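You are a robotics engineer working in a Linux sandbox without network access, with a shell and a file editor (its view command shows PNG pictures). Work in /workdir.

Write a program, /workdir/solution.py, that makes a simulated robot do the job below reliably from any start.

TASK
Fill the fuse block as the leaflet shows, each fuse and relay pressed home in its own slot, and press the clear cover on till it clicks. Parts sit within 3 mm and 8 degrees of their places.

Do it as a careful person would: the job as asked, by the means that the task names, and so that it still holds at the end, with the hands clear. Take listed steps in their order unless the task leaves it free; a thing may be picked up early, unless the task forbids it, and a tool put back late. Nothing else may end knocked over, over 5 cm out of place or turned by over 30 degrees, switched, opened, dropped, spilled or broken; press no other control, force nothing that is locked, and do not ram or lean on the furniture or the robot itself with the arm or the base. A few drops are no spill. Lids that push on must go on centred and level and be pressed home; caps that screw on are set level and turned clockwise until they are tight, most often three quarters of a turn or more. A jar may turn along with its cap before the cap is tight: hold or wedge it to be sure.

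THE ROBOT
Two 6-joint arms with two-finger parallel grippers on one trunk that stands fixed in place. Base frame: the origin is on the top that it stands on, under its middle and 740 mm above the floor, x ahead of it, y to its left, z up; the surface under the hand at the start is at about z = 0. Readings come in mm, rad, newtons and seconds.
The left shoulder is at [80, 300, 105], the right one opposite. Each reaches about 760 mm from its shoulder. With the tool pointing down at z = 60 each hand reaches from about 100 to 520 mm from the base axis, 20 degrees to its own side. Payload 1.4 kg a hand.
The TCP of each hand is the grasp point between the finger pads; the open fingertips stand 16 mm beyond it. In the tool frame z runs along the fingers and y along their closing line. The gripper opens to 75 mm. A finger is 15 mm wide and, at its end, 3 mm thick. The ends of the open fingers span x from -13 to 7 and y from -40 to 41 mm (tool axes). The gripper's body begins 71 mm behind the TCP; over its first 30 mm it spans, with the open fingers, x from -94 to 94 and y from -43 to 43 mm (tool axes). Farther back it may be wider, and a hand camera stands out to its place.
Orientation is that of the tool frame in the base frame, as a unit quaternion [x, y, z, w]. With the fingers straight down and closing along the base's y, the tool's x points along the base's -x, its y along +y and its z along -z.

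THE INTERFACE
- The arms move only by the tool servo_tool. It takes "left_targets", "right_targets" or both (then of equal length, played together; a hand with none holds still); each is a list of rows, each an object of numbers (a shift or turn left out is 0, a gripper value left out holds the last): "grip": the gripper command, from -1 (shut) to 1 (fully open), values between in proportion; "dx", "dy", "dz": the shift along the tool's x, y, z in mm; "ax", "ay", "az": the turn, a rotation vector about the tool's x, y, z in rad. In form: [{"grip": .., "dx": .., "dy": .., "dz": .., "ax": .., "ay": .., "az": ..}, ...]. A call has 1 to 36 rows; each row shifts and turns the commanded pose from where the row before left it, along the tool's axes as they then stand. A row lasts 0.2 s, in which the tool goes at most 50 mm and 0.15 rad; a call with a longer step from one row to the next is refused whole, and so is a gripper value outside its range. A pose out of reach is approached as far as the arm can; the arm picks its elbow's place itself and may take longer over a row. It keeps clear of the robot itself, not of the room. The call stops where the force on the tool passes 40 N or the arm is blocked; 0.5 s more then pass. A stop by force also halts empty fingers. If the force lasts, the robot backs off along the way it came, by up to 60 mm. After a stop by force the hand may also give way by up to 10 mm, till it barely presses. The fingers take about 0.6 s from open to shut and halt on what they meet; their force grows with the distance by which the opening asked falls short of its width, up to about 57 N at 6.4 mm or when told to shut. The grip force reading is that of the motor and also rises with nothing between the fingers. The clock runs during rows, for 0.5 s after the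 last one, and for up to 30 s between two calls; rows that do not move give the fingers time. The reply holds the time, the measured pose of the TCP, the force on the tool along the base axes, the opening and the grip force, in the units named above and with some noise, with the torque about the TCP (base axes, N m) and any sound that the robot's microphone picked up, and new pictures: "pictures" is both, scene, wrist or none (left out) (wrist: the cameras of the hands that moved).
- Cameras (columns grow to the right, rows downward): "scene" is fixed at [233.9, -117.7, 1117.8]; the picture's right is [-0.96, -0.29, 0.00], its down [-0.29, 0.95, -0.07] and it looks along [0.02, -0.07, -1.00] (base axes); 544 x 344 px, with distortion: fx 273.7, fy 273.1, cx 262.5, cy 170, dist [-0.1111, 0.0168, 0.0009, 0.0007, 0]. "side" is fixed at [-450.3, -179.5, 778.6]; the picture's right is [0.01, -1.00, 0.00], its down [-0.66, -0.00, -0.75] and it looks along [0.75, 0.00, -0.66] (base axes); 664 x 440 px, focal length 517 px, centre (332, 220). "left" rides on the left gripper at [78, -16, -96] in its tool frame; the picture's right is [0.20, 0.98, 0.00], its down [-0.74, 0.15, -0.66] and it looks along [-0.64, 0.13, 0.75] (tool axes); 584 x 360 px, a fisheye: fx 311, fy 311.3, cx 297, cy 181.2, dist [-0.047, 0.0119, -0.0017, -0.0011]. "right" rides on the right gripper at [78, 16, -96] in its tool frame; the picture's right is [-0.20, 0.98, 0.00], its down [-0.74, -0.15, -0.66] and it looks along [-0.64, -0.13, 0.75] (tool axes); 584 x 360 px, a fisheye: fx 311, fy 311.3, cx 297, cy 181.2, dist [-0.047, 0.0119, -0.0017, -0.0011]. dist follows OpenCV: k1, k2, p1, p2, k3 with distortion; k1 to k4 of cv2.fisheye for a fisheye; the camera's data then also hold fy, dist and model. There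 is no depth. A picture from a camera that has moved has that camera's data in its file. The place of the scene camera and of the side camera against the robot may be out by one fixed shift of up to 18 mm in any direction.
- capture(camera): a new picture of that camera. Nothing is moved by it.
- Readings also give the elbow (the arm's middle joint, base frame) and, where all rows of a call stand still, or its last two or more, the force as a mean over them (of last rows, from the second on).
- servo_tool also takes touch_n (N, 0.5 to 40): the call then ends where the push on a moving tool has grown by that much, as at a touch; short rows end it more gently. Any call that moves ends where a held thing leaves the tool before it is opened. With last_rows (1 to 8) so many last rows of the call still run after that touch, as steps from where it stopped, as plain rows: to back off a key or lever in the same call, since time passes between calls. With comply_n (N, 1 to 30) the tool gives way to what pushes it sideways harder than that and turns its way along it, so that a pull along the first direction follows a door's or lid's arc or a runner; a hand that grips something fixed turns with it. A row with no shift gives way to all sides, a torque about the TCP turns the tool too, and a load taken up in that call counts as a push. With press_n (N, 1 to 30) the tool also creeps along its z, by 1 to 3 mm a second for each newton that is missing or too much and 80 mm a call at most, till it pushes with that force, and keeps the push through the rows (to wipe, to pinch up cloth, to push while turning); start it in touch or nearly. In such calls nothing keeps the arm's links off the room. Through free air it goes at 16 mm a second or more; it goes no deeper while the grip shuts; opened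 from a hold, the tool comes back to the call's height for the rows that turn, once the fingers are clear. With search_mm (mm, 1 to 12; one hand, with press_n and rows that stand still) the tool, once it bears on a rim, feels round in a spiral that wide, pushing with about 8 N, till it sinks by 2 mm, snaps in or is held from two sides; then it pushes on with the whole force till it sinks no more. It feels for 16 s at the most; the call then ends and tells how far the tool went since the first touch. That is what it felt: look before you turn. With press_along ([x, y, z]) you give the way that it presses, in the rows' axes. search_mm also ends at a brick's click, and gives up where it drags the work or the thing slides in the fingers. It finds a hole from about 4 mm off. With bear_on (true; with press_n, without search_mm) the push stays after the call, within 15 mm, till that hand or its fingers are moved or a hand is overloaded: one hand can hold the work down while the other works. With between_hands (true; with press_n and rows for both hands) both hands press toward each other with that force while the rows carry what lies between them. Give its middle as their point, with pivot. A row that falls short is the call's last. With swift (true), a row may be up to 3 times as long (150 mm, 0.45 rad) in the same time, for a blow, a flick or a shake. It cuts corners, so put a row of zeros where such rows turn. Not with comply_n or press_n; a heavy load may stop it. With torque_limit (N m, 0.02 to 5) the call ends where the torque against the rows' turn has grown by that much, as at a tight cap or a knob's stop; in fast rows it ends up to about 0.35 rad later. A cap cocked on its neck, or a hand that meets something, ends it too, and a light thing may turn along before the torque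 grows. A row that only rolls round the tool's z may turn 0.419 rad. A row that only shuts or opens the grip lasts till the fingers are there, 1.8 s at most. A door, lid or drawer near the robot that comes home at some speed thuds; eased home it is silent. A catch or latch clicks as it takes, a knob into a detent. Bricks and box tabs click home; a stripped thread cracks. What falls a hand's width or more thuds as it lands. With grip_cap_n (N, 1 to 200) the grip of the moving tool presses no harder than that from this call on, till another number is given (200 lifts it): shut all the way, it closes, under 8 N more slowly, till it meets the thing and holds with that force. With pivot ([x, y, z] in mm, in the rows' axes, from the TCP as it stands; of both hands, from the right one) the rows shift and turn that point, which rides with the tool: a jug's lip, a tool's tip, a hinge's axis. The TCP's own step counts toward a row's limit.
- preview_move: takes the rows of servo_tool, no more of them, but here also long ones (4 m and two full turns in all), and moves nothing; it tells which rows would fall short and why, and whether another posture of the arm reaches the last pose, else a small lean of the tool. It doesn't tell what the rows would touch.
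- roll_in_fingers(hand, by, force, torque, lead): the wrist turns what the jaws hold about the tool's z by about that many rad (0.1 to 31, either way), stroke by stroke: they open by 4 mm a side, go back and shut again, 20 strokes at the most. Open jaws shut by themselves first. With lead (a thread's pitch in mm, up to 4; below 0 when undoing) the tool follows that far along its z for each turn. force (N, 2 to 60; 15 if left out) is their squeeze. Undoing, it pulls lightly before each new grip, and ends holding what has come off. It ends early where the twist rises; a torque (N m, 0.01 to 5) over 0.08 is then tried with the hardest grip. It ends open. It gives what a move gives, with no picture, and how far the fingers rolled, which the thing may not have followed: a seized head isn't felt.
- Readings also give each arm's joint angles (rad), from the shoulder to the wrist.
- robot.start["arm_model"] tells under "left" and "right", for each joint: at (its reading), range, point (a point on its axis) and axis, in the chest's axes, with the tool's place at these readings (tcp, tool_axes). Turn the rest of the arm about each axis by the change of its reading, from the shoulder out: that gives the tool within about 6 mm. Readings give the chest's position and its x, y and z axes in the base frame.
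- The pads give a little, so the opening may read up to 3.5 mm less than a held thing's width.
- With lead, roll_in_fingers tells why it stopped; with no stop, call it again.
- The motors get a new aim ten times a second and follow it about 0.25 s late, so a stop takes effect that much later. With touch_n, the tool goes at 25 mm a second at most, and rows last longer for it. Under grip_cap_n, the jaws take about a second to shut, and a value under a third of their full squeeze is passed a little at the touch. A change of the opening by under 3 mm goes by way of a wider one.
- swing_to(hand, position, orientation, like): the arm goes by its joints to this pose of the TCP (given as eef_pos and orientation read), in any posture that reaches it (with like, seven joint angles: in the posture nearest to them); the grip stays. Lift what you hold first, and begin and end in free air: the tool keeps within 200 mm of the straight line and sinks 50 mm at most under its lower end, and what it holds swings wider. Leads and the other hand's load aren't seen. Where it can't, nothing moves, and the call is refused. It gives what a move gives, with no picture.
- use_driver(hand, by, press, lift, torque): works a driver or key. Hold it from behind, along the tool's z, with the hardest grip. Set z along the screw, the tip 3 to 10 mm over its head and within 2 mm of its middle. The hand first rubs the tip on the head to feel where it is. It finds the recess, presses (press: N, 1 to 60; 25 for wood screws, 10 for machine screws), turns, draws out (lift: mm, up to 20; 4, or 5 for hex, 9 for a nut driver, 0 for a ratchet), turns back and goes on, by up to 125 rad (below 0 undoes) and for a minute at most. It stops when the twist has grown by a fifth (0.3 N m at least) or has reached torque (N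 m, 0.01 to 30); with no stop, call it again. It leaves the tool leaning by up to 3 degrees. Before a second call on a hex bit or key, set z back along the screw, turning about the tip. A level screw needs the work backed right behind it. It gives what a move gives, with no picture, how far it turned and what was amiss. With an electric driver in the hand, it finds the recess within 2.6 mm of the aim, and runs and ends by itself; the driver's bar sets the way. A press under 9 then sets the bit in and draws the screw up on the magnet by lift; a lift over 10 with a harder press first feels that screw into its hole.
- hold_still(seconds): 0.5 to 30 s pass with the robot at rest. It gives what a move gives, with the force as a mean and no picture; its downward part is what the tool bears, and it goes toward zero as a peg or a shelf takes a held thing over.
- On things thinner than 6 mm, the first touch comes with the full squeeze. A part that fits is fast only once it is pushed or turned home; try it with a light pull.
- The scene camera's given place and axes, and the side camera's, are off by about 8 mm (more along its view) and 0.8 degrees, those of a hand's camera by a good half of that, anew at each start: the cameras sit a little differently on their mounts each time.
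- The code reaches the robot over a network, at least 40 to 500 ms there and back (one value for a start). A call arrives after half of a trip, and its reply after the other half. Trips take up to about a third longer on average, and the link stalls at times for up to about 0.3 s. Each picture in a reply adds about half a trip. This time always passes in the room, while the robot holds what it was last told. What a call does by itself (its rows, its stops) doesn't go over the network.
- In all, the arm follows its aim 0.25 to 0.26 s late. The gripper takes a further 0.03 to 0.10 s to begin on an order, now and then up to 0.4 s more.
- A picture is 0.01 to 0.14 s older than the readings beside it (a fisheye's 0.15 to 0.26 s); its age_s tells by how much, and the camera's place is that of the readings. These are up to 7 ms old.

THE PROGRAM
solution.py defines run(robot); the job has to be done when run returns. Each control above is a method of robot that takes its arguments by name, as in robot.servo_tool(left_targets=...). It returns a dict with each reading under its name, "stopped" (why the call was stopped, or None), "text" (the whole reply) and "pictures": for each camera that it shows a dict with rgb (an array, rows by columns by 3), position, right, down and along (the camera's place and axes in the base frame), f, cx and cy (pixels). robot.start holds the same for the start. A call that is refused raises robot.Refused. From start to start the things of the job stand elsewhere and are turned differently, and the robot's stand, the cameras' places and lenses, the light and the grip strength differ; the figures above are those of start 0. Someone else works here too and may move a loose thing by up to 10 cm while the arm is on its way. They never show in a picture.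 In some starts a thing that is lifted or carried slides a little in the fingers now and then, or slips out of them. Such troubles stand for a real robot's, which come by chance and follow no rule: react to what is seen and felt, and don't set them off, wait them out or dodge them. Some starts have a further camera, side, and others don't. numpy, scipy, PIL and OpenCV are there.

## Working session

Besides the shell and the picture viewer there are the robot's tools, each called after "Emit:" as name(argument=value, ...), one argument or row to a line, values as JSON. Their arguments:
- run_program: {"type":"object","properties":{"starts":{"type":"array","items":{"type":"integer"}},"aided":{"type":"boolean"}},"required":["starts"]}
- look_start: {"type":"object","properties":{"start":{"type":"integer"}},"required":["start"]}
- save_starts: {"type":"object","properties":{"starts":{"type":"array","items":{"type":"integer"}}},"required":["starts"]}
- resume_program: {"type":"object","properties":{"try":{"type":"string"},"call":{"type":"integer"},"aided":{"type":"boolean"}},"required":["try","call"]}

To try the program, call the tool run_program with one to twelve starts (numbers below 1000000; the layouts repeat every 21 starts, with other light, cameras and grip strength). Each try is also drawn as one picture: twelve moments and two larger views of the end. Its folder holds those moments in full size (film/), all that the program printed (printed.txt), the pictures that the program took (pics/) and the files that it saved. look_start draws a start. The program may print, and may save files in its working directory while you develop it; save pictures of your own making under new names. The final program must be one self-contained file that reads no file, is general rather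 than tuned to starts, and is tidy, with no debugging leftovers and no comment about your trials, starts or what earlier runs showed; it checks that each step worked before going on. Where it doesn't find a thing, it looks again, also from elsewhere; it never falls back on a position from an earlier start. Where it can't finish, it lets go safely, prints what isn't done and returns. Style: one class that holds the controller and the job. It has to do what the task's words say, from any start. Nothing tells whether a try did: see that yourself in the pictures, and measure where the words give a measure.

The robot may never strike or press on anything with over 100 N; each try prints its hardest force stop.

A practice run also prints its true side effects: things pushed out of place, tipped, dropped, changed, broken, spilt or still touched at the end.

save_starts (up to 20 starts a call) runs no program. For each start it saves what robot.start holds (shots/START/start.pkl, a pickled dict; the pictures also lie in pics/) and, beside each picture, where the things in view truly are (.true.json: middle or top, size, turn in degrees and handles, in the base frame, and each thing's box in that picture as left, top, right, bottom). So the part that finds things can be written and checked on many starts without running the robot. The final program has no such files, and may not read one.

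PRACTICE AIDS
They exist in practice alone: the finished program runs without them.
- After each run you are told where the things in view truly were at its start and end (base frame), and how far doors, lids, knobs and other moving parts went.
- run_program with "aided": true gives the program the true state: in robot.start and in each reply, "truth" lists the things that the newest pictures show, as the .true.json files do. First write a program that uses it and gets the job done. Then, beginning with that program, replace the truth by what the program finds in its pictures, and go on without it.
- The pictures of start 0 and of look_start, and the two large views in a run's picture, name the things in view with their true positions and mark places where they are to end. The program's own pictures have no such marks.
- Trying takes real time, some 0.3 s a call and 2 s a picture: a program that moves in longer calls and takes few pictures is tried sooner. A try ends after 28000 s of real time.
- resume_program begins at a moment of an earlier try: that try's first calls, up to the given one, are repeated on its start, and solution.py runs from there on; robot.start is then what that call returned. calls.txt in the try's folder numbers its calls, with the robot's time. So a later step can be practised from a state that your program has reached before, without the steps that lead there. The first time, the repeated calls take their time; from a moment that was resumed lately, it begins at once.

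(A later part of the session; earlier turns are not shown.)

```bash
cd /workdir; cat src/g_plan.py
```

```text
    # ---- Planning how to hold a part and where to take it ----

    def fixtures(self):
        """The frames and boxes of the block and the holders: what a part may lie on."""
        boxes = [box((*PLATE_SIZE, PLATE_Z), -FACE_Z * Z), box((*BODY_SIZE, LEDGE_Z), -FACE_Z * Z),
                 box((*FACE_SIZE, FACE_Z), -FACE_Z * Z), box((130, 30, 18), (0, 66, -31))]
        boxes += [box((14, 14, 17), (x, y, -FACE_Z)) for x in (-117, 117) for y in (-60, 60)]
        return [(self.block, each) for each in boxes] + [(each.frame, each.shape.boxes[0]) for each in self.holders]

    def obstacles(self, part, margin=2.0):
        """The solids that the hand must miss when it takes a part, widened a little for what is not known."""
        solids = [solid(pose(), (-2000, -2000, -100), (2000, 2000, 0))] + self.backdrop()
        solids += [solid(frame, low - margin * (X + Y), high + margin * (X + Y)) for frame, (low, high) in self.fixtures()]
        for other in self.parts + [self.cover] * bool(self.cover):
            low, high = other.shape.corners.min(0), other.shape.corners.max(0)
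            if other is part:
                solids += [solid(part.frame, *part.shape.boxes[1])] * (part is self.cover)
            elif other is self.cover:
                solids += [solid(other.frame, low - 2 - 2 * margin, high + 2 + 2 * margin) for low, high in other.shape.boxes]
            elif other.sure:
                solids.append(solid(other.frame, low - margin, high + margin))
            else:
                reach = np.linalg.norm(other.shape.size) / 2 + 3
                middle = apply(other.frame, other.shape.middle)
                solids.append(solid(pose(middle), (-reach, -reach, -middle[2]), (reach, reach, np.ptp(other.shape.corners[:, 2]) - middle[2])))
        return solids

    @staticmethod
    def resting(shape, axes, place):
        """The pose of a part that rests with the given axes, its body's middle above a place."""
        return pose(place - axes @ shape.middle * (1, 1, 0) - (shape.corners @ axes[2]).min() * Z, axes)

    @staticmethod
    def ways_to_hold(frame):
        """Tool axes in a part's frame, with the jaws on two opposite faces and the fingers coming from above."""
        for axis, sign in product(range(3), (1, -1)):
            closing, first = sign * np.eye(3)[axis], np.roll(np.eye(3)[axis], 1)
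            for angle in np.arange(0, 360, 5) * DEG if abs(frame[2, axis]) < 0.6 else ():
                along = np.cos(angle) * first + np.sin(angle) * np.roll(first, 1)
                if frame[2, :3] @ along < -0.3:
                    yield np.stack([np.cross(closing, along), closing, along], 1)

    @staticmethod
    def grip(part, axes, frames):
        """The tool's pose in a part's frame: deep on the body, but above what the part rests on in each frame."""
        shape = part.shape
        place = shape.middle - axes @ (TIP - (5 + shape.size[2] / 9) * Z)
        tips = FINGER_END @ axes.T
        for frame in frames:
            up = frame[2, :3]
            floor = (shape.corners[:8] @ up).min() + (1.5 + shape.size[2] / 12) * (up[2] > 0.9)
            place = place + up * max(0.0, floor - ((tips + place) @ up).min())
        return pose(place, axes)

    def opening_for(self, arm, tool, width, solids, spare=0.0):
        """The widest useful opening with which the hand is clear at a pose and can rise from it, or None."""
        joints = self.joints_for(arm, tool, 0.04 + spare / 40)
        if joints is None or self.joints_for(arm, shifted(tool, 45 * Z)) is None:
            return None
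        near = [each for each in solids if np.linalg.norm(np.maximum(np.abs(apply(each[0], tool[:3, 3])) - each[1], 0)) < 330]
        for play in (14, 10, 7, 5):
            hand = self.hand_points(arm, min(width + play + spare, FULL_OPENING))
            gaps = self.gaps(arm, joints, near, hand)
            needed = np.full(len(gaps), 4.0 + spare)
            needed[:len(hand)] = np.linalg.norm((hand - TIP) * (1, 0, 1), axis=1) * (0.035 + spare / 100) - 0.8
            if (gaps > needed).all():
                return min(width + play, FULL_OPENING)
            if (gaps - needed).min() < -5 - play / 2:
                break
        return None

    def strain(self, arm, tool, spare):
        """How awkward a pose of the tool is for an arm; endless if it is out of reach."""
        joints = self.joints_for(arm, tool, 0.04 + spare / 40)
        return np.inf if joints is None else 4 * slant(tool) ** 2 + 0.03 * joints[5] ** 4 + 0.3 * max(0, 1 - joints[2])

    def square_grips(self, part, frame, target):
        """The grips that lie square on a part, for taking it from a pose to a target.

        One for a slot leaves the blades free, and has the camera high over a part that lies, to judge its place well.
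        """
        most = 72 if not target.slot else 27 if part is self.cover else 57
        for axes in self.ways_to_hold(frame):
            axis = int(np.abs(axes[:, 1]).argmax())
            unfit = target.slot and (axis == 2 or frame[2, 2] < 0.6 and frame[2, :3] @ axes[:, 0] < -0.35)
            if slant(target.frame[:3, :3] @ axes) < most * DEG and not unfit:
                grip = self.grip(part, axes, (frame, target.frame))
                yield Record(axes=axes, grip=grip, pick=grip, width=part.shape.size[axis], span=part.shape.size[axis],
                             cost={"cover": (1, 0, 9), "relay": (0, 0, 3)}.get(part.kind, (0, 1, 3))[axis])

    def askew_grips(self, part, frame, target):
        """Grips for tight places, off a part's middle and askew, so that the part only squares up as the jaws shut."""
        squares, size = list(self.square_grips(part, frame, target)), part.shape.size
        for index in self.random.integers(len(squares), size=4000) if squares else ():
            square, off = squares[index], self.random.uniform(-1, 1, 4) * self.random.uniform(0.3, 1)
            shift = (0.5 * off[0] * np.abs(square.axes[:, 0]) @ size, 0, -size.min() * off[1] ** 2)
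            pick = turned(square.grip @ pose(shift), turn(0.4 * (off[2] * X + off[3] * Z)), TIP)
            pads = apply(pick, TIP - 2.5 * Z + np.outer((-0.5, 0.5), square.width * Y)) - part.shape.middle
            if (np.abs(pads) * (1 - np.abs(square.axes[:, 1])) < size / 2).all():
                yield Record(**dict(vars(square), pick=pick, span=np.abs(pick[:3, 1]) @ size, cost=square.cost + 5 * off @ off))

    def feasible(self, arm, frame, grips, solids, spare=0.0, most=30):
        """The easiest of the grips with which a hand can take a part from a pose."""
        grips, chosen = [Record(**vars(grip)) for grip in grips], []
        for grip in grips:
            grip.arm, grip.source, grip.cost = arm, frame, grip.cost + self.strain(arm, frame @ grip.pick, spare)
        for grip in sorted(grips, key=lambda grip: grip.cost):
            if len(chosen) < most and grip.cost < np.inf:
                grip.opening = self.opening_for(arm, frame @ grip.pick, grip.span, solids, spare)
                chosen += [grip] * bool(grip.opening)
        return chosen

    def find_move(self, grips, targets, solids, spare=0.0):
        """The easiest move that takes a part with one of the grips to one of the targets, or None."""
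        options = [(grip.cost + self.strain(grip.arm, target.frame @ grip.grip, spare), grip, target)
                   for grip in grips for target in targets]
        for cost, grip, target in sorted(options, key=lambda option: option[0])[:60]:
            release = cost < np.inf and self.opening_for(grip.arm, target.frame @ grip.grip, grip.width, solids, spare)
            if release:
                return Record(**dict(vars(grip), cost=cost, target=target, release=release))
        return None

    def free_places(self, part, solids):
        """Places where a part can be put down in the working arm's reach: on the block's face, then on the mat."""
        reach = min(np.linalg.norm(np.ptp(part.shape.corners, axis=0)), LID[1]) / 2 + 12
        face = apply(self.block, [(x, 33, 0) for x in (0, -35, 35, -70, 70)] if part.kind in ("small", "maxi") else np.zeros((0, 3)))
        mat = apply(self.block, grid((900, 600), 1 / 30).reshape(-1, 3)) * (1, 1, 0)
        local, out = apply(inverse(self.block), mat)[:, :2], np.linalg.norm((mat - self.worker.base)[:, :2], axis=1)
        inside = (local > BENCH_LOW + 60 + reach).all(1) & (local < BENCH_HIGH - 60 - reach).all(1)
        mat = mat[inside & (out > 165 + reach) & (out < 375 + reach) & (mat[:, 0] > 65 + reach) & (np.hypot(*mat.T[:2]) > 115 + reach)]
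        room = np.minimum(distance_to_solids(mat + 5 * Z, solids[1:]), 85 + reach)
        mat = mat[np.argsort(-room)][:(room > reach).sum()]
        chosen = list(face[distance_to_solids(face + (reach + 1) * Z, solids) > reach - 1])
        for place in mat:
            if all(np.linalg.norm(place - other) > 50 for other in chosen) and len(chosen) < 16:
                chosen.append(place)
        return chosen

    def seats(self, slot):
        """The targets that a slot offers: only a relay has a wrong way round."""
        return [Record(frame=self.block @ slot.place @ pose(axes=turn(Z * flip)), slot=slot)
                for flip in ((0,) if slot.kind == "relay" else (0, np.pi))]

    def move_onward(self, part, frame, slot, places, solids, spare=0.0):
        """The working arm's move that brings a part from a pose into its slot, or else turns it the right way up."""
        if frame[2, 2] > 0.6 or frame[2, 2] > -0.6 and part.kind != "relay":
            groups = [self.seats(slot)]
        else:
            # It is let go short of a quarter turn, and tips the rest of the way by itself.
            ups = [Y - 0.4 * Z, -Y - 0.4 * Z] if frame[2, 2] < -0.6 else [Z + 0.17 * frame[2, :3]]
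            groups = [[Record(frame=self.resting(part.shape, turn(Z * yaw) @ raising(up), place), slot=None)
                       for place in places if place[2] < 1
                       for yaw in heading(place - self.worker.base) + np.arange(8) * np.pi / 4] for up in ups]
        for targets in filter(None, groups):
            grips = self.feasible(self.worker, frame, self.square_grips(part, frame, targets[0]), solids, spare)
            move = self.find_move(grips, targets, solids, spare)
            if move:
                return move
        return None

    def move_aside(self, part, slot, places, solids):
        """A move that lays a part flat in a free place, if possible in one from which it can go onward; or None."""
        level = levelled(part.frame[:3, :3])
        for (ways, margin), arm in product(((self.square_grips, 2), (self.askew_grips, 1.5), (self.askew_grips, 0.5)),
                                           (self.worker, self.helper)):
            grips = self.feasible(arm, part.frame, ways(part, part.frame, Record(frame=pose(axes=level), slot=None)),
                                  self.obstacles(part, margin), most=15)
            fallback = None
            for place in places if grips else ():
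                moves = []
                for yaw in np.arange(0, 360, 15) * DEG:
                    stage = Record(frame=self.resting(part.shape, turn(Z * yaw) @ level, place), slot=None)
                    clear = place[2] > 1 or distance_to_solids(apply(stage.frame, part.shape.points), solids[1:]).min() > 8
                    first = clear and self.find_move(grips, [stage], solids)
                    onward = first and slot and self.move_onward(part, stage.frame, slot, places, solids, 4)
                    if onward:
                        moves.append((first.cost + onward.cost, yaw, first))
                    elif first and (fallback is None or first.cost < fallback.cost):
                        fallback = first
                if moves:
                    return min(moves)[2]
            if fallback:
                return fallback
        return None

    def slots_for(self, part, slot, solids):
        """The slots that a part may be taken to: its own, or for a fuse also an empty one in which to take a new grip.

        A fuse that lies goes in with the hand leaning, for which there may be no room beside the arm's post.
        """
        if part.colour not in HUES:
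            return [slot]
        others = [other for other in self.slots if other.kind == slot.kind and not other.part and other is not slot]
        slots = [slot] + sorted(others, key=lambda other: -self.distance_to_slot(other))
        if part.frame[2, 2] > 0.6:
            return slots
        lying = pose(axes=turn(X * np.pi / 2))
        for each in slots:
            for seat in self.seats(each):
                for grip in self.square_grips(part, lying, seat):
                    tool = seat.frame @ grip.grip
                    if slant(tool) > 48 * DEG and self.opening_for(self.worker, tool, grip.width, solids, 4):
                        return [each]
        return [slot]

    def distance_to_slot(self, slot):
        return np.linalg.norm(apply(self.block, slot.place[:3, 3]) - self.worker.base)

    def plan(self, part, slot):
        """The next move for a part: onward if that can be done, or else aside; None if no hand can take it."""
        solids = self.obstacles(part)
        places, slots = self.free_places(part, solids), self.slots_for(part, slot, solids) if slot else [None]
        moves = (self.move_onward(part, part.frame, each, places, solids) for each in slots if each)
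        return next(filter(None, moves), None) or self.move_aside(part, slots[0], places, solids)
```

```bash
cd /workdir; cat src/h_hand.py src/y_job.py
```

```text
    # ---- Taking a part and putting it down ----

    @staticmethod
    def lowest(frame, points):
        return apply(frame, points)[:, 2].min()

    def hover(self, part, move):
        """The tool's pose above a part, from which the hand's camera sees it between the fingers."""
        tool = part.frame @ move.pick
        top = apply(part.frame, part.shape.corners)[:, 2].max()
        return shifted(tool, np.clip(top + 20 - self.lowest(tool, FINGER_END), 35, 45) * (Z - tool[:3, 2] * (0.8, 0.8, 0)))

    def search_near(self, part, view, frame, axis, reach, cost):
        """The pose that suits a view best, of those shifted across an axis and turned about it; each mm has a cost."""
        shape, clues, options = part.shape, [self.clues(view, part, frame)], []
        shifts = grid((2 * reach + 0.5,) * 2, 2).reshape(-1, 3) @ raising(axis)
        for angle in np.arange(-9, 10, 3) * DEG:
            trial = turned(frame, turn(angle * axis @ frame[:3, :3]), shape.middle)
            fills = self.coverage([view], clues, shape.size, np.resize(trial[:3, :3], (len(shifts), 3, 3)),
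                                  apply(frame, shape.middle) + shifts)[2]
            scores = self.search_outline(view, shape, trial, shifts) + 0.4 * fills
            scores -= cost * np.hypot(np.linalg.norm(shifts * (1, 1, 0.4), axis=1), 25 * angle)
            options.append((scores.max(), fills[scores.argmax()], shifted(trial, shifts[scores.argmax()])))
        return max(options, key=lambda option: option[0])[1:]

    def confirm(self, part, view):
        """Corrects a part's place from a view; it stays sure only if it is seen to lie as thought.

        Less is asked of a part that was found in the same place again.
        """
        part.sure, shape = False, part.shape
        grazing = ramp(unit(view.pose[:3, 3] - self.middle(part))[2], 0.7, 0.3)
        fill, start = self.search_near(part, view, part.frame, Z, 9, 0.005)
        lying = self.leaning_prior(shape, part.frame, part.flat, 0.3 + grazing)

        def prior(frame):
            return np.r_[lying(frame), grazing * (apply(frame, shape.middle) - self.middle(part))[:2] / 0.4]

        frame = self.fit_shape([view], shape, start, part.colour, prior, (0,) * 4)[0]
        edges, blade_edges = self.agreement([view], shape, frame)
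        self.trace('confirm', fill, edges, blade_edges, grazing, difference(part.frame, frame) * (1, 1, 1, 57, 57, 57))
        if edges > 0.45 + 0.17 * ramp(fill + blade_edges, 0.55, 0.2) - 0.1 * min(part.failures, 2):
            part.frame, part.sure = frame, True

    def approach(self, part, move):
        """Takes the open hand over a part and makes sure that it still lies there."""
        self.set_opening(move.arm, move.opening)
        self.travel(move.arm, self.posture(move.arm, self.hover(part, move)), still=1)
        self.confirm(part, self.look(move.arm))
        if not part.sure:
            raise Setback("it does not lie as thought")

    def fit_held(self, part, view, doubt, ground=None):
        """Corrects how a part sits in the fingers from a view; ground is the block's pose if the part rests on it."""
        shape, tool = part.shape, self.tool(view.arm, view.joints)
        hold = inverse(tool) @ self.search_near(part, view, tool @ part.hold, tool[:3, 1], 7, 0.03)[1]

        def prior(frame):
            now = inverse(tool) @ frame
            slide = apply(now, shape.middle) - apply(hold, shape.middle)
            gap = self.lowest(inverse(ground) @ frame, part.foot) if ground is not None else 0
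            return np.r_[slide / (doubt, 0.5, doubt), turn_vector(now[:3, :3] @ hold[:3, :3].T) / (0.012, 0.025, 0.012),
                         gap / 0.2]

        reaches = (3, 0, 0, 0, 0) if part.colour in HUES else (0,) * 5
        part.hold = inverse(tool) @ self.fit_shape([view], shape, tool @ hold, part.colour, prior, reaches)[0]

    def take(self, part, move):
        """Lowers the open hand around a part, onto its support if the part is thin, and lifts it."""
        arm, shape, tool = move.arm, part.shape, part.frame @ move.pick
        heights = apply(part.frame, shape.corners)[:, 2]
        touches = self.lowest(tool, FINGER_END) < heights.min() + 1.5
        rise = heights.max() + 5 - self.lowest(tool, FINGER_END)
        self.settle(arm, shifted(tool, rise * Z), 1.0 if part.kind == "small" else 1.5)
        self.move_by(arm, -(rise + 3 * touches) * Z, still=1)
        tool = self.tool(arm)
        if touches:
            tool = shifted(tool, (heights.min() - self.lowest(tool, FINGER_END)) * Z)
        self.shut(arm)
        if not -4 < self.width(arm) - move.width < 1.5:
            self.set_opening(arm, move.opening)
            raise Setback("the fingers did not close on it squarely")
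        found = inverse(tool) @ part.frame
        axes = turn(np.cross(found[:3, :3] @ move.axes[:, 1], Y)) @ found[:3, :3]
        part.hold = pose(apply(found, shape.middle) * (1, 0, 1) - axes @ shape.middle, axes)
        part.width, part.carried, arm.load = self.width(arm), True, apply(part.hold, shape.corners)
        if move.target.slot and heights.min() > FACE_Z - 3 and part.frame[2, 2] < 0.6:
            part.foot = shape.corners[heights < heights.min() + 1].mean(0, keepdims=True)
            view = self.look(arm)
            self.fit_held(part, view, 2, self.seen_block(view, self.block))
        self.rise(arm, 45)
        self.check_hold(arm, part)

    def check_hold(self, arm, part):
        if abs(self.width(arm) - part.width) > 2:
            raise Setback("it is not between the fingers")

    def let_go(self, part, move):
        """Opens the hand and takes it up from a part."""
        arm = move.arm
        self.set_opening(arm, move.release)
        part.carried, arm.load = False, np.zeros((0, 3))
        self.rise(arm, 45)

    def put_down(self, part, move):
        arm, frame = move.arm, move.target.frame
        tool = frame @ inverse(part.hold)
        self.travel(arm, self.posture(arm, shifted(tool, 40 * Z)))
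        self.check_hold(arm, part)
        self.glide(arm, shifted(tool, 6 * Z), lag=True)
        self.move_by(arm, -9 * Z, 2.5, still=1)
        self.check_hold(arm, part)
        middle = apply(self.tool(arm) @ part.hold, part.shape.middle)
        part.frame = self.resting(part.shape, levelled(frame[:3, :3]), np.r_[middle[:2], self.lowest(frame, part.shape.corners)])
        part.flat = True
        self.let_go(part, move)

    # ---- Pressing a part home ----

    def push(self, arm, start, point, forces):
        """Leans on a point with a series of forces, by aiming the soft joints beyond a posture.

        Gives False, and does nothing, if that is more than the joints can give in this posture.
        """
        local = apply(inverse(self.tool(arm)), point)
        lever = slopes(lambda joints: apply(self.tool(arm, joints), local), arm.joints)
        strains, path = np.array(forces) @ lever / STIFFNESS, []
        if np.abs(strains).max() > 13 * DEG or np.linalg.norm(strains @ lever.T, axis=1).max() > 108:
            return False
        for strain in strains:
            path += self.in_steps(arm, (path or [arm.command])[-1], start + strain, 12)
        self.send(arm, path, still=2)
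        return True

    def press(self, arm, start, point, forces):
        """Presses down harder and harder until a catch is heard, and eases off again."""
        for force in forces:
            if self.latched or not self.push(arm, start, point, [-force * Z]):
                break
            self.trace('press', force, self.latched, self.reply['stopped'], np.array(self.reply[arm.name + '_ft_force']))
        self.push(arm, start, point, [-3 * Z])
        return self.latched

    def insert(self, part, move, forces):
        """Stands a part lightly on its slot and, once it sinks, presses it in with some forces; else tries just beside."""
        arm, slot, block = move.arm, inverse(self.block) @ move.target.frame, self.block
        length, drift, self.latched = BLADE_LENGTHS[part.kind], np.zeros(3), False
        part.foot = part.shape.corners[:, 2].min() * Z[None]

        def tool(shift):
            return block @ shifted(slot, shift + length * Z) @ inverse(part.hold)

        def offset():
            return apply(inverse(block) @ self.tool(arm) @ part.hold, part.foot[0]) - apply(slot, part.foot[0] + length * Z)

        self.travel(arm, self.posture(arm, tool(30 * Z)), still=1)
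        self.check_hold(arm, part)
        view = self.look(arm)
        block = self.seen_block(view, block)
        self.fit_held(part, view, 0.5)
        pecks = [np.r_[peck, 0] for peck in PECKS]
        for _ in range(len(pecks) + 3):
            self.settle(arm, tool(pecks[0] - drift + 3 * Z), 1.0, 2)
            self.move_by(arm, -6.5 * Z, 1.5, still=1)
            self.check_hold(arm, part)
            view = self.look(arm)
            block = self.seen_block(view, block)
            if slant(self.tool(arm)) < 25 * DEG and part.kind in ("small", "maxi"):
                self.fit_held(part, view, 2, block)
            level, off = offset()[2], (offset() - pecks[0]) * (1, 1, 0)
            drift += 0.7 * off
            self.note(part, np.r_[pecks[0][:2], off[:2], level, getattr(view, 'patches', 0)])
            if np.abs(off).max() < 2.5:
                point = apply(self.tool(arm) @ part.hold, part.foot[0])
                start = self.posture(arm, shifted(self.tool(arm, arm.command), -block[:3, :3] @ off))
                self.push(arm, start, point, [1.5 * side * way - 2 * Z for way in block[:3, 1::-1].T for side in (1, -1)] + [-2 * Z])
                if not self.press(arm, start, point, PRESSES[:1]):
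                    view = self.look(arm)
                    block = self.seen_block(view, block)
                    self.note(part, np.r_[offset(), getattr(view, 'patches', 0)])
                if self.latched or offset()[2] < min(level - 1.5, -2) or offset()[2] < -4:
                    self.press(arm, start, point, forces)
                    part.frame, part.flat = shifted(move.target.frame, length / 2 * Z), True
                    return self.let_go(part, move)
                pecks.pop(0)
            self.move_by(arm, (length + 5) * Z)
            if not pecks:
                break
        raise Setback("it does not go into its slot")

    def press_from_above(self, part):
        """Presses a part that stands in its slot home with the fingertips."""
        arm, top = self.worker, apply(part.frame, part.shape.size[2] * Z)
        yaws = heading(self.block[:, 0]) + np.arange(4) * np.pi / 2
        tools = [pose(top, downward(yaw, pitch)) @ pose(-TIP) for pitch in np.arange(0, 40, 10) * DEG for yaw in yaws]
        tools = [tool for tool in tools if all(self.joints_for(arm, shifted(tool, up * Z), 0.1) is not None for up in (-10, 40))]
        if not tools:
            raise Setback("it is out of reach")
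        tool = min(tools, key=lambda tool: 4 * slant(tool) + abs(self.posture(arm, tool)[5]))
        self.set_opening(arm, 0)
        self.travel(arm, self.posture(arm, shifted(tool, 30 * Z)))
        self.settle(arm, shifted(tool, 5 * Z), 1.5, 2)
        self.move_by(arm, -9 * Z, 2.5)
        self.press(arm, arm.command, top, PRESSES)
        self.rise(arm, 40)

    # ---- The job ----

    def draw_in(self, arm):
        """Shuts a hand and draws it straight in toward its shoulder, out of any nook that it starts in."""
        self.set_opening(arm, 0)
        outward = (self.tool(arm, arm.command)[:3, 3] - arm.base) * (1, 1, 0)
        self.move_by(arm, -unit(outward) * np.clip(np.linalg.norm(outward) - 210, 0, 120), 20)

    def use(self, arm):
        """Gives the table to one arm, with the other one parked; an arm is calibrated when it is first used."""
        if arm is not self.busy:
            self.travel(self.busy, self.busy.parked)
            self.busy = arm
        if not arm.calibrated:
            self.calibrate(arm)

    def get_bearings(self):
        """Finds the block and the leaflet, and calibrates the arm that is nearer to the block."""
        view = self.make_view(self.reply["pictures"]["scene"])
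        _, self.block = self.search_block(view, np.array([300.0, 0]), 480, np.arange(0, 360, 5) * DEG)
        self.balance(view, self.block)
        self.leaflet = self.find_leaflet([view], self.block @ pose((0, 270, -FACE_Z)),
                                         [((500, 340), 8, range(-24, 25, 2)), ((24, 24), 4, range(-2, 3))])
        behind = inverse(self.block) @ self.leaflet
        self.worker, self.helper = sorted(self.arms, key=lambda arm: np.linalg.norm(self.block[:3, 3] - arm.base))
        self.busy = self.helper
        self.draw_in(self.helper)
        self.use(self.worker)
        self.leaflet = self.block @ behind
        self.learn_labels(self.worker.sightings)
        for view in self.worker.sightings:
            view.pose = self.camera(self.worker, view.joints)
            self.mask_gripper(view)

    def choose_part(self, slot, last):
        """The loose part that is best for a slot; if none is known, both arms look over the table in turn."""
        for arm in (self.worker, self.helper, self.worker, None):
            parts = [part for part in self.parts + [self.cover] if part and part.kind == slot.kind and not part.home]
            fitting = [part for part in parts if part.colour == slot.colour]
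            if fitting or arm is None:
                return min(fitting, default=None,
                           key=lambda part: (part.failures // 3, not part.sure, part is not last, -round(part.frame[2, 2])))
            for part in parts:
                part.sure = False
            self.use(arm)
            self.survey([])

    def loose_near(self, place, reach, part):
        """The loose parts within reach of a place, apart from one, the nearest first."""
        others = [other for other in self.parts + [self.cover] if other and other is not part and not other.home]
        gaps = [distance_to_solids(place[None], [solid(other.frame, *each) for each in other.shape.boxes])[0] for other in others]
        return [others[index] for index in np.argsort(gaps) if gaps[index] < reach]

    def choose_move(self, part, slot):
        """The part to move next and its move: one that lies on the slot, the one given, or a neighbour in its way."""
        on_slot = self.loose_near(apply(self.block, slot.place[:3, 3]), part.shape.size[0] / 2 + 3, part)
        for chosen in on_slot + [part] + self.loose_near(self.middle(part), 70, part):
            move = self.plan(chosen, slot if chosen is part else None)
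            if move and not move.arm.calibrated:
                self.use(move.arm)
                return self.choose_move(part, slot)
            if move:
                return chosen, move
        part.sure = False
        raise Setback("no hand can take it")

    def make_move(self, part, move, slot):
        """Takes a part and puts it down, or stands it in a slot; in its own slot it is pressed home."""
        self.use(move.arm)
        self.approach(part, move)
        part.sure = False
        self.take(part, move)
        if not move.target.slot:
            known = move.arm is self.worker and move.pick is move.grip and part.flat and part.colour in HUES
            self.put_down(part, move)
            part.sure = known and abs(part.frame[2, 1]) > 0.999
            return
        if move.target.slot is not slot:
            self.insert(part, move, ())
            return
        self.insert(part, move, PRESSES[1:])
        if not self.latched:
            self.press_from_above(part)
        if not self.latched:
            raise Setback("it does not click home")
        part.frame, part.home, part.sure = move.target.frame, True, True
        slot.part, self.shyness = part, 0

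    def recover(self, part, move):
        """Frees the hand after a setback; what it still holds goes back to where it came from."""
        arm, part.sure, part.width = move.arm, False, self.width(move.arm)
        if self.tool(arm)[2, 3] < FACE_Z + 45:
            self.rise(arm, 40)
        if part.carried and part.width > 2.5:
            try:
                self.put_down(part, Record(arm=arm, target=Record(frame=move.source), release=move.opening))
            except Setback:
                pass
        if part.carried:
            frame = self.tool(arm) @ part.hold
            part.frame = shifted(frame, -self.height_above_support(part, frame) * Z)
            self.let_go(part, move)

    def work_on(self, slot, last):
        """Makes one move toward filling a slot; gives the part that it was made with."""
        part = move = None
        try:
            part = self.choose_part(slot, last)
            if part is None:
                slot.tries = MOST_TRIES
                raise Setback("it is nowhere to be seen")
            part, move = self.choose_move(part, slot)
            self.make_move(part, move, slot)
        except Setback as setback:
            print("%s %s: %s" % (slot.colour, slot.kind, setback))
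            if move:
                part.failures += 1
                self.recover(part, move)
        if part and not part.sure:
            self.find_again(part)
        return part

    def check_slots(self):
        """Looks at the block from above; a part whose top does not show in its slot is lost."""
        slots = self.slots[:-1]
        tops = [apply(slot.part.frame, grid(slot.part.shape.size[:2] * 0.6, 1).reshape(-1, 3) + slot.part.shape.size[2] * Z)
                for slot in slots]
        view = self.look_at([self.block[:3, 3]], (190, 240), lambda trial: (
            self.shows(trial, np.array([top.mean(0) for top in tops])).min() * unit(trial.pose[:3, 3] - self.block[:3, 3])[2] ** 4))
        for slot, top in zip(slots, tops) if view else ():
            pixels = project(view, top)
            shown = sample(view.colours.min(-1), pixels) > 75
            if slot.colour in HUES:
                shown = sample(self.paint(view, slot.colour), pixels) > 0.3
            self.trace('check', shown.mean(), sample(view.free, pixels).min())
            if sample(view.free, pixels).min() > 0.5 and shown.mean() < 0.15:
                self.parts = [part for part in self.parts if part is not slot.part]
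                slot.part = None

    def fill_block(self):
        """Goes through the leaflet's steps in order; within a step, the slots nearest to the arm come first."""
        last = None
        while True:
            empty = [slot for slot in self.slots if not slot.part]
            step = [slot for slot in empty if slot.kind == empty[0].kind and slot.tries < MOST_TRIES]
            if not step:
                return
            slot = min(step, key=lambda slot: (slot.tries // 6, self.distance_to_slot(slot)))
            slot.tries += 1
            try:
                last = self.work_on(slot, last)
                if slot.kind != "cover" and all(each.part for each in self.slots[:-1]):
                    self.check_slots()
            except Setback as setback:
                print(setback)

    def run(self):
        try:
            self.get_bearings()
            self.survey(list(self.worker.sightings))
            self.fill_block()
            self.travel(self.busy, self.busy.parked)
        except Setback as setback:
            print("Stopped:", setback)
        missing = ["%s %s" % (slot.colour, slot.kind) for slot in self.slots if not slot.part]
        print("Not done: " + ", ".join(missing) if missing else "All parts are home and the cover is on.")


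def run(robot):
    FuseBlockJob(robot).run()
```

```bash
cd /workdir; cat src/e_fit.py src/f_find.py
```

```text
    # ---- Fitting shapes to pictures ----

    @staticmethod
    def paint(view, colour):
        """How much each pixel of a balanced view has a colour, from 0 to 1."""
        if colour not in view.paints:
            hue, saturation, value = cv2.split(cv2.cvtColor(cv2.GaussianBlur(view.colours, (0, 0), 0.6), cv2.COLOR_RGB2HSV))
            if colour in HUES:
                off = np.abs((hue - HUES[colour] + 180) % 360 - 180)
                near = ramp(off, 30, 20) if colour in ("green", "blue") else ramp(off, 15, 10)
                least = {"red": 0.25, "blue": 0.25, "green": 0.35}.get(colour, 0.33)
                amount = near * ramp(saturation - 8 / (value + 1), least, least + 0.12)
            elif colour == "brass":
                amount = ramp(np.abs(hue - 45), 30, 20) * ramp(saturation, 0.2, 0.35)
            elif colour == "black":
                amount = ramp(value, 55, 35) * ramp(view.off_mat, 0.08, 0.2)
            else:
                amount = ramp(view.off_mat, 0.1, 0.24) * ramp(saturation, 0.4, 0.3) * ramp(value, 25, 45)
            for old in list(view.paints)[:-1]:
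                del view.paints[old]
            view.paints[colour] = amount.astype(np.float32)
        return view.paints[colour]

    def in_sight(self, view, points):
        """Which points are in the picture and not behind the gripper."""
        pixels = project(view, points)
        inside = ((pixels > 4) & (pixels < np.array(view.grey.shape[::-1]) - 5)).all(-1)
        if view.arm is None or not len(points):
            return inside
        eye = (view.arm.mount @ nudge(view.arm.mount_error))
        local = apply(eye @ inverse(view.pose), points)
        levels = np.r_[np.arange(17.0, -30, -1.5), np.arange(-30, -90, -5)]
        share = (levels - local[:, 2:]) / (eye[2, 3] - local[:, 2:] + 1e-9)
        x, y = (local[:, axis, None] + share * (eye[axis, 3] - local[:, axis, None]) for axis in (0, 1))
        z, back, thickness = np.array(FINGER_PROFILE[::-1]).T
        beside = np.abs(y) - view.opening / 2
        finger = (beside > -1) & (beside < np.interp(levels, z, thickness) + 1)
        blocked = (finger | (levels < -55) & (np.abs(y) < 66)) & (share > 0) & (share < 1)
        return inside & ~(blocked & (x < FINGER_FRONT + 1) & (x > np.interp(levels, z, back) - 1)).any(1)

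    def outline(self, view, shape, frame, blades=True):
        """The visible points on a shape's outline: their numbers, their pixels and the way outward from these."""
        eye = apply(inverse(frame), view.pose[:3, 3])
        facing = (shape.faces @ eye - (shape.faces * shape.points[:, None]).sum(-1)) > 0
        chosen = np.flatnonzero((facing[:, 0] != facing[:, 1]) & (shape.on_body | blades))
        chosen = chosen[~hidden_by(shape.boxes, shape.points[chosen], eye)]
        chosen = chosen[self.in_sight(view, apply(frame, shape.points[chosen]))]
        points = shape.points[chosen]
        pixels, along, out = project(view, apply(frame, [points, points + 0.1 * shape.ways[chosen],
                                                         points + 0.1 * shape.faces[chosen].sum(1)]))
        across = unit((along - pixels)[:, ::-1] * (1, -1))
        return chosen, pixels, across * np.sign(((out - pixels) * across).sum(1))[:, None]

    def find_edges(self, view, pixels, outward, reach, colour=None):
        """How far out from each pixel an edge lies, and how clear it is; with a colour, the edge of that colour."""
        steps = np.arange(-reach - 2, reach + 2.1, 0.5)
        spots = pixels[:, None] + outward[:, None] * steps[:, None]
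        if colour:
            total = np.cumsum(sample(self.paint(view, colour), spots), 1)
            scores = (2 * total[:, 4:-4] - total[:, :-8] - total[:, 8:]) / 4
        else:
            line = sample(view.colours, spots)
            scores = np.linalg.norm(line[:, 5:-3] - line[:, 3:-5], axis=-1) / 40
        steps, rows = steps[4:-4], np.arange(len(pixels))
        best = (scores * (1 - 0.4 * (steps / reach) ** 2))[:, 1:-1].argmax(1) + 1
        before, peak, after = (scores[rows, best + i] for i in (-1, 0, 1))
        fraction = np.clip((before - after) / np.minimum(2 * (before - 2 * peak + after), -1e-6), -1, 1)
        return steps[best] + 0.5 * fraction - 0.25 * bool(colour), ramp(peak, 0.12, 0.5) * (np.abs(fraction) < 1)

    def search_outline(self, view, shape, frame, shifts):
        """For each of many shifts of a shape, the share of its outline that lies on edges in a view."""
        chosen, _, outward = self.outline(view, shape, frame)
        pixels = project(view, apply(frame, shape.points[chosen]) + shifts[:, None])
        contrast = np.linalg.norm(sample(view.colours, pixels + outward) - sample(view.colours, pixels - outward), axis=-1)
        return ramp(contrast, 5, 25).sum(1) / (len(chosen) + 3)

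    def fit_shape(self, views, shape, frame, colour, prior, reaches=(6, 3, 0, 0, 0)):
        """Moves a shape until its outline lies on the edges in the views; gives its pose, its spread and the views.

        prior gives weighted misses for a pose. A reach in pixels seeks the colour's border, 0 any edge close by.
        All views but the last may shift a little, since the arm's pose is not known to the pixel.
        """
        given, count = views, len(views)
        views = [Record(**vars(view)) for view in given]
        usual = np.r_[np.full(3, 10.0), np.ones(3), np.tile((1.0, 1.0, 0.4), count - 1), 0.01, 0.01, 0.4 if count > 1 else 0.12]
        for reach in reaches:
            rows, misses, weights = [], [], []
            for index, view in enumerate(views):
                chosen, pixels, outward = self.outline(view, shape, frame, blades=not reach)
                if not len(chosen):
                    continue
                miss, clear = self.find_edges(view, pixels, outward, reach or 2, colour if reach else None)
                points = shape.points[chosen]
                moved = project(view, apply(frame, points + 0.01 * np.eye(3)[:, None])) - pixels
                shift = (moved * outward).sum(-1).T / 0.01
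                own = np.kron(np.arange(count) == index, np.c_[outward, np.ones(len(chosen))])
                rows.append(np.hstack([shift, np.cross(points, shift), own]))
                misses.append(miss)
                weights.append(clear * np.where(shape.on_body[chosen], 1, 0.5))
            if not rows:
                return frame, np.diag(usual[:6] ** 2), views
            rows, misses, weights = np.vstack(rows), np.concatenate(misses), np.concatenate(weights)
            pull = slopes(lambda values: prior(frame @ nudge(values)), np.zeros(6))
            known = np.diag(usual ** -2)
            known[:6, :6] += pull.T @ pull
            shifts = np.ravel([(*(view.centre - first.centre), 0) for view, first in zip(views, given)])
            back = np.r_[pull.T @ prior(frame), shifts / usual[6:] ** 2]
            step, scale = np.zeros(len(usual)), 0.3 + 0.25 * reach
            for widening in (4, 2, 1, 1):
                trust = weights / (1 + ((misses - rows @ step) / (scale * widening)) ** 2) / (2 * scale) ** 2
                information = known + rows.T @ (rows * trust[:, None])
                step = np.linalg.solve(information, rows.T @ (trust * misses) - back)
            frame = frame @ nudge(step)
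            for view, shift in zip(views, step[6:].reshape(-1, 3)):
                view.centre = view.centre + shift[:2]
        return frame, np.linalg.inv(information)[:6, :6], views

    def agreement(self, views, shape, frame):
        """The shares of the body's outline and of the blades' outline that lie on edges in the views."""
        scores, on_body = [np.zeros(0)], [np.zeros(0, bool)]
        for view in views:
            chosen, pixels, outward = self.outline(view, shape, frame)
            if len(chosen):
                miss, clear = self.find_edges(view, pixels, outward, 2)
                scores.append(clear * ramp(np.abs(miss), 1.5, 0.5))
                on_body.append(shape.on_body[chosen])
        scores, on_body = np.concatenate(scores), np.concatenate(on_body)
        return tuple((scores[chosen].sum() + 0.6) / (chosen.sum() + 3) for chosen in (on_body, ~on_body))
    # ---- Looking for the things on the table ----

    def screens(self):
        """The frames and boxes that hide what lies behind them."""
        posts = [box((80, 80, 1200))] + [box((80, 80, 160), arm.base * (1, 1, 0)) for arm in self.arms]
        return [(self.block, [box((*BODY_SIZE, FACE_Z - 1), -FACE_Z * Z)]), (pose(), posts),
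                (self.leaflet @ pose(axes=turn(-X * LEAN)), [box((LEAFLET_SIZE[0], 4, LEAFLET_SIZE[1]), 2 * Y)])]

    def shows(self, view, points):
        """How well a view shows points, from 0 where they are hidden or far to 1."""
        sight = view.pose[:3, 3] - points
        distance = np.linalg.norm(sight, axis=1)
        worth = sample(view.free, project(view, points)) * ramp(distance, 750, 280) * ramp(sight[:, 2] / distance, 0.25, 0.7)
        for frame, boxes in self.screens():
            chosen, local = np.flatnonzero(worth), inverse(frame)
            worth[chosen] *= ~hidden_by(np.array(boxes), apply(local, points[chosen]), apply(local, view.pose[:3, 3]))
        return worth

    def look_at(self, targets, distances, merit):
        """Takes the view with the most merit among those that the busy arm can take of the targets, or None."""
        arm = self.busy
        options, trial = [], Record(**vars(arm.sightings[0]))
        self.set_opening(arm, FULL_OPENING)
        for attempt in range(1500):
            target = targets[self.random.integers(len(targets))]
            yaw = heading(target - arm.base) + self.random.uniform(-2.0, 2.0)
            axes = downward(yaw, self.random.uniform(-0.7, 0.7), self.random.uniform(-0.6, 0.6))
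            joints = self.viewpoint(arm, target, self.random.uniform(*distances) + attempt / 10, axes, self.random.uniform(0.1, 0.35))
            if joints is not None:
                trial.pose = self.camera(arm, joints)
                options.append((merit(trial) / (1 + 0.15 * np.abs(joints - arm.command).max()), joints))
            if len(options) == 60:
                break
        for worth, joints in sorted(options, key=lambda option: -option[0])[:3]:
            try:
                if worth > 0:
                    self.travel(arm, joints, still=1)
                    return self.look(arm)
            except Setback:
                continue
        return None

    def scan(self, views, points, most):
        """Adds views until the points have been shown well twice, as far as they can be."""
        lack = np.maximum(1.4 - sum(self.shows(view, points) for view in views), 0) * np.ones(len(points))
        for _ in range(most):
            if lack.sum() < 0.03 * len(points):
                break
            view = self.look_at(points[lack > 0], (250, 450),
                                lambda trial: np.minimum(self.shows(trial, points), lack).sum() - 0.015 * len(points))
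            if view is None:
                break
            views.append(view)
            lack = np.maximum(lack - self.shows(view, points), 0)
            self.trace('scan', lack.sum() / len(points))

    def table_points(self):
        """Points over the part of the table where loose things can lie."""
        points = apply(self.block, grid(SEARCH_SIZE, 1 / 35).reshape(-1, 3)) * (1, 1, 0) + 12 * Z
        behind = apply(inverse(self.leaflet), points)
        points = points[(np.abs(behind[:, 0]) > LEAFLET_SIZE[0] / 2) | (behind[:, 1] < 0)]
        points[(np.abs(apply(inverse(self.block), points)[:, :2]) < np.array(BODY_SIZE) / 2).all(1), 2] += FACE_Z
        solids = [solid(frame, *each) for frame, boxes in self.screens() for each in boxes]
        return points[(distance_to_solids(points, solids) > 5) & (points[:, 0] > -30)]

    @staticmethod
    def covered(view, things):
        """The pixels of a view that look onto any of the things, each being a frame with boxes."""
        size, eye = np.array(view.grey.shape[::-1]), view.pose[:3, 3]
        ways = rays(view, grid(size, 1 / 3)[..., :2] + (size - 1) / 2)
        hits = np.zeros(ways.shape[:2], np.float32)
        for frame, boxes in things:
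            local, boxes = inverse(frame), np.array(boxes)
            sight, reach = apply(frame, boxes.mean((0, 1))) - eye, np.linalg.norm(np.ptp(boxes, axis=(0, 1)))
            near = np.linalg.norm(np.cross(ways, sight), axis=-1) < reach
            hits[near] += hidden_by(boxes, apply(local, eye + 1500 * ways[near]), apply(local, eye))
        return cv2.resize(hits, size) > 0.1

    def unexplained(self, view, colour):
        """The pixels of a view where nothing that is known already could show a colour."""
        known = self.covered(view, self.screens()[-1:] + [(part.frame, part.shape.boxes + ((-1.5,) * 3, (1.5,) * 3))
                                                          for part in self.parts + [self.cover] if part and part.sure])
        if colour in HUES:
            return view.free * ~known
        things = self.screens() + [(frame, [each + ((-2, -2, 0), (2, 2, 1))]) for frame, each in self.fixtures()]
        things += [(pose(), [box((76, 206, 8), arm.base * (1, 1, 0)) for arm in self.arms] + [box((110, 110, 60))]),
                   (self.frames(view.arm, view.joints)[1], [box((110, 110, 340), -40 * Z)]),
                   (self.leaflet, [box((LEAFLET_SIZE[0], 180, 6), 90 * Y)])]
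        pale = cv2.morphologyEx(np.uint8(view.colours.min(-1) > 80), cv2.MORPH_OPEN, np.ones((7, 7), np.uint8)) > 0
        on_block = pale & self.covered(view, self.screens()[:1])
        return view.free * ~known * (on_block | ~self.covered(view, things))

    def evidence(self, views, colour, heights):
        """For each height, a map of the bench: how well the views agree that a colour is there."""
        points = apply(self.block, grid(BENCH_SIZE, 1 / CELL)) * (1, 1, 0)
        totals = np.zeros((2, len(heights), points[..., 0].size), np.float32)
        for view in views:
            unexplained, paint = self.unexplained(view, colour), self.paint(view, colour)
            images = unexplained * (cv2.dilate(paint, None) if colour in HUES else paint), unexplained
            for level, height in enumerate(heights):
                if height not in view.maps:
                    raised = points.reshape(-1, 3) + height * Z
                    weight = self.shows(view, raised).astype(np.float32)
                    chosen = np.flatnonzero(weight).astype(np.int32)
                    view.maps[height] = chosen, weight[chosen], project(view, raised[chosen]).astype(np.float32)
                chosen, weight, pixels = view.maps[height]
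                for total, image in zip(totals, images):
                    total[level, chosen] += weight * sample(image, pixels)
        return (totals[0] / (totals[1] + 0.15)).reshape(len(heights), *points.shape[:2])

    def find_patches(self, evidence, size, gap, count, least):
        """The scores and level poses of the best rectangles in a map that are clear a gap away from their rim."""
        points = grid((2 * CELL * int(max(size) * 0.72 / CELL + gap / CELL + 6) + CELL,) * 2, 1 / CELL)
        yaws = np.arange(0, np.pi, 6 / max(size)) if size[0] != size[1] else [0]
        scores = []
        for yaw in yaws:
            beyond = (np.abs(points @ turn(Z * yaw))[..., :2] - np.array(size) / 2).max(-1)
            inside, ring = ramp(beyond, CELL / 2, -CELL / 2), (beyond > gap) & (beyond < gap + 12)
            scores.append(cv2.filter2D(evidence, -1, inside / inside.sum() - ring / ring.sum()))
        best, scores, found = np.argmax(scores, 0), np.max(scores, 0), []
        places = grid(BENCH_SIZE, 1 / CELL) - FACE_Z * Z
        while len(found) < count and scores.max() > least:
            at = np.unravel_index(scores.argmax(), scores.shape)
            found.append((scores[at], self.block @ pose(places[at], turn(Z * yaws[best[at]]))))
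            scores[np.linalg.norm(places - places[at], axis=-1) < max(size) + 8] = 0
        return found

    def best_views(self, views, points, count):
        """The views that show points best, from different sides."""
        middle, chosen = np.mean(points, 0), []
        sights = np.array([view.pose[:3, 3] - middle for view in views]).reshape(-1, 3)
        worth = np.array([self.shows(view, points).mean() ** 2 for view in views]) / np.linalg.norm(sights, axis=1) ** 2
        while len(chosen) < count and worth.max(initial=0) > 1e-7:
            chosen.append(views[worth.argmax()])
            worth *= np.minimum(np.linalg.norm(unit(sights) - unit(sights[worth.argmax()]), axis=1) / 0.6, 1) ** 2
        return chosen[::-1]

    def fit_level(self, views, shape, frame, colour, reaches):
        """Fits a shape that stands level on the table to views."""
        def prior(new):
            return np.r_[new[2, :2] / 0.004, (new[2, 3] - frame[2, 3]) / 0.5]

        return self.fit_shape(views, shape, frame, colour, prior, reaches)[0]

    def find_cover(self, views):
        """Finds the cover by its handle."""
        self.cover = None
        for _, frame in self.find_patches(self.evidence(views, "black", [LID[2] + 12])[0], BODIES["cover"][:2], 8, 1, 0.4):
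            frame = self.fit_level(self.best_views(views, frame[None, :3, 3] + 70 * Z, 2), SHAPES["cover"],
                                   shifted(frame, LID[2] * Z), "black", (8, 5, 3, 0, 0))
            self.cover = self.make_part("cover", "black", frame)
            self.cover.sure = True

    def find_furnishings(self, views):
        """Finds the leaflet and the holders."""
        self.leaflet = self.find_leaflet(views, self.leaflet, [((160, 130), 8, range(-8, 9, 2)), ((24, 24), 3, np.arange(-2, 2.1, 0.5))])
        self.holders = []
        pale = self.evidence(views, "grey", [HOLDERS[0][2]])[0]
        for size in HOLDERS:
            for _, frame in self.find_patches(pale, size[:2], 2, 1, 0.55):
                shape = make_shape([box(size)], 6)
                frame = self.fit_level(self.best_views(views, apply(frame, shape.corners[1::2]), 3), shape, frame, "grey", (8, 5, 3, 0, 0))
                self.holders.append(Record(frame=frame, shape=shape))
                local = apply(inverse(frame) @ self.block, grid(BENCH_SIZE, 1 / CELL))[..., :2]
                pale[(np.abs(local) < np.array(size[:2]) / 2 + 6).all(-1)] = 0

    @staticmethod
    def make_part(kind, colour, frame):
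        return Record(kind=kind, colour=colour, shape=SHAPES[kind], frame=frame, sure=False, flat=True, home=False, carried=False,
                      failures=0)
```

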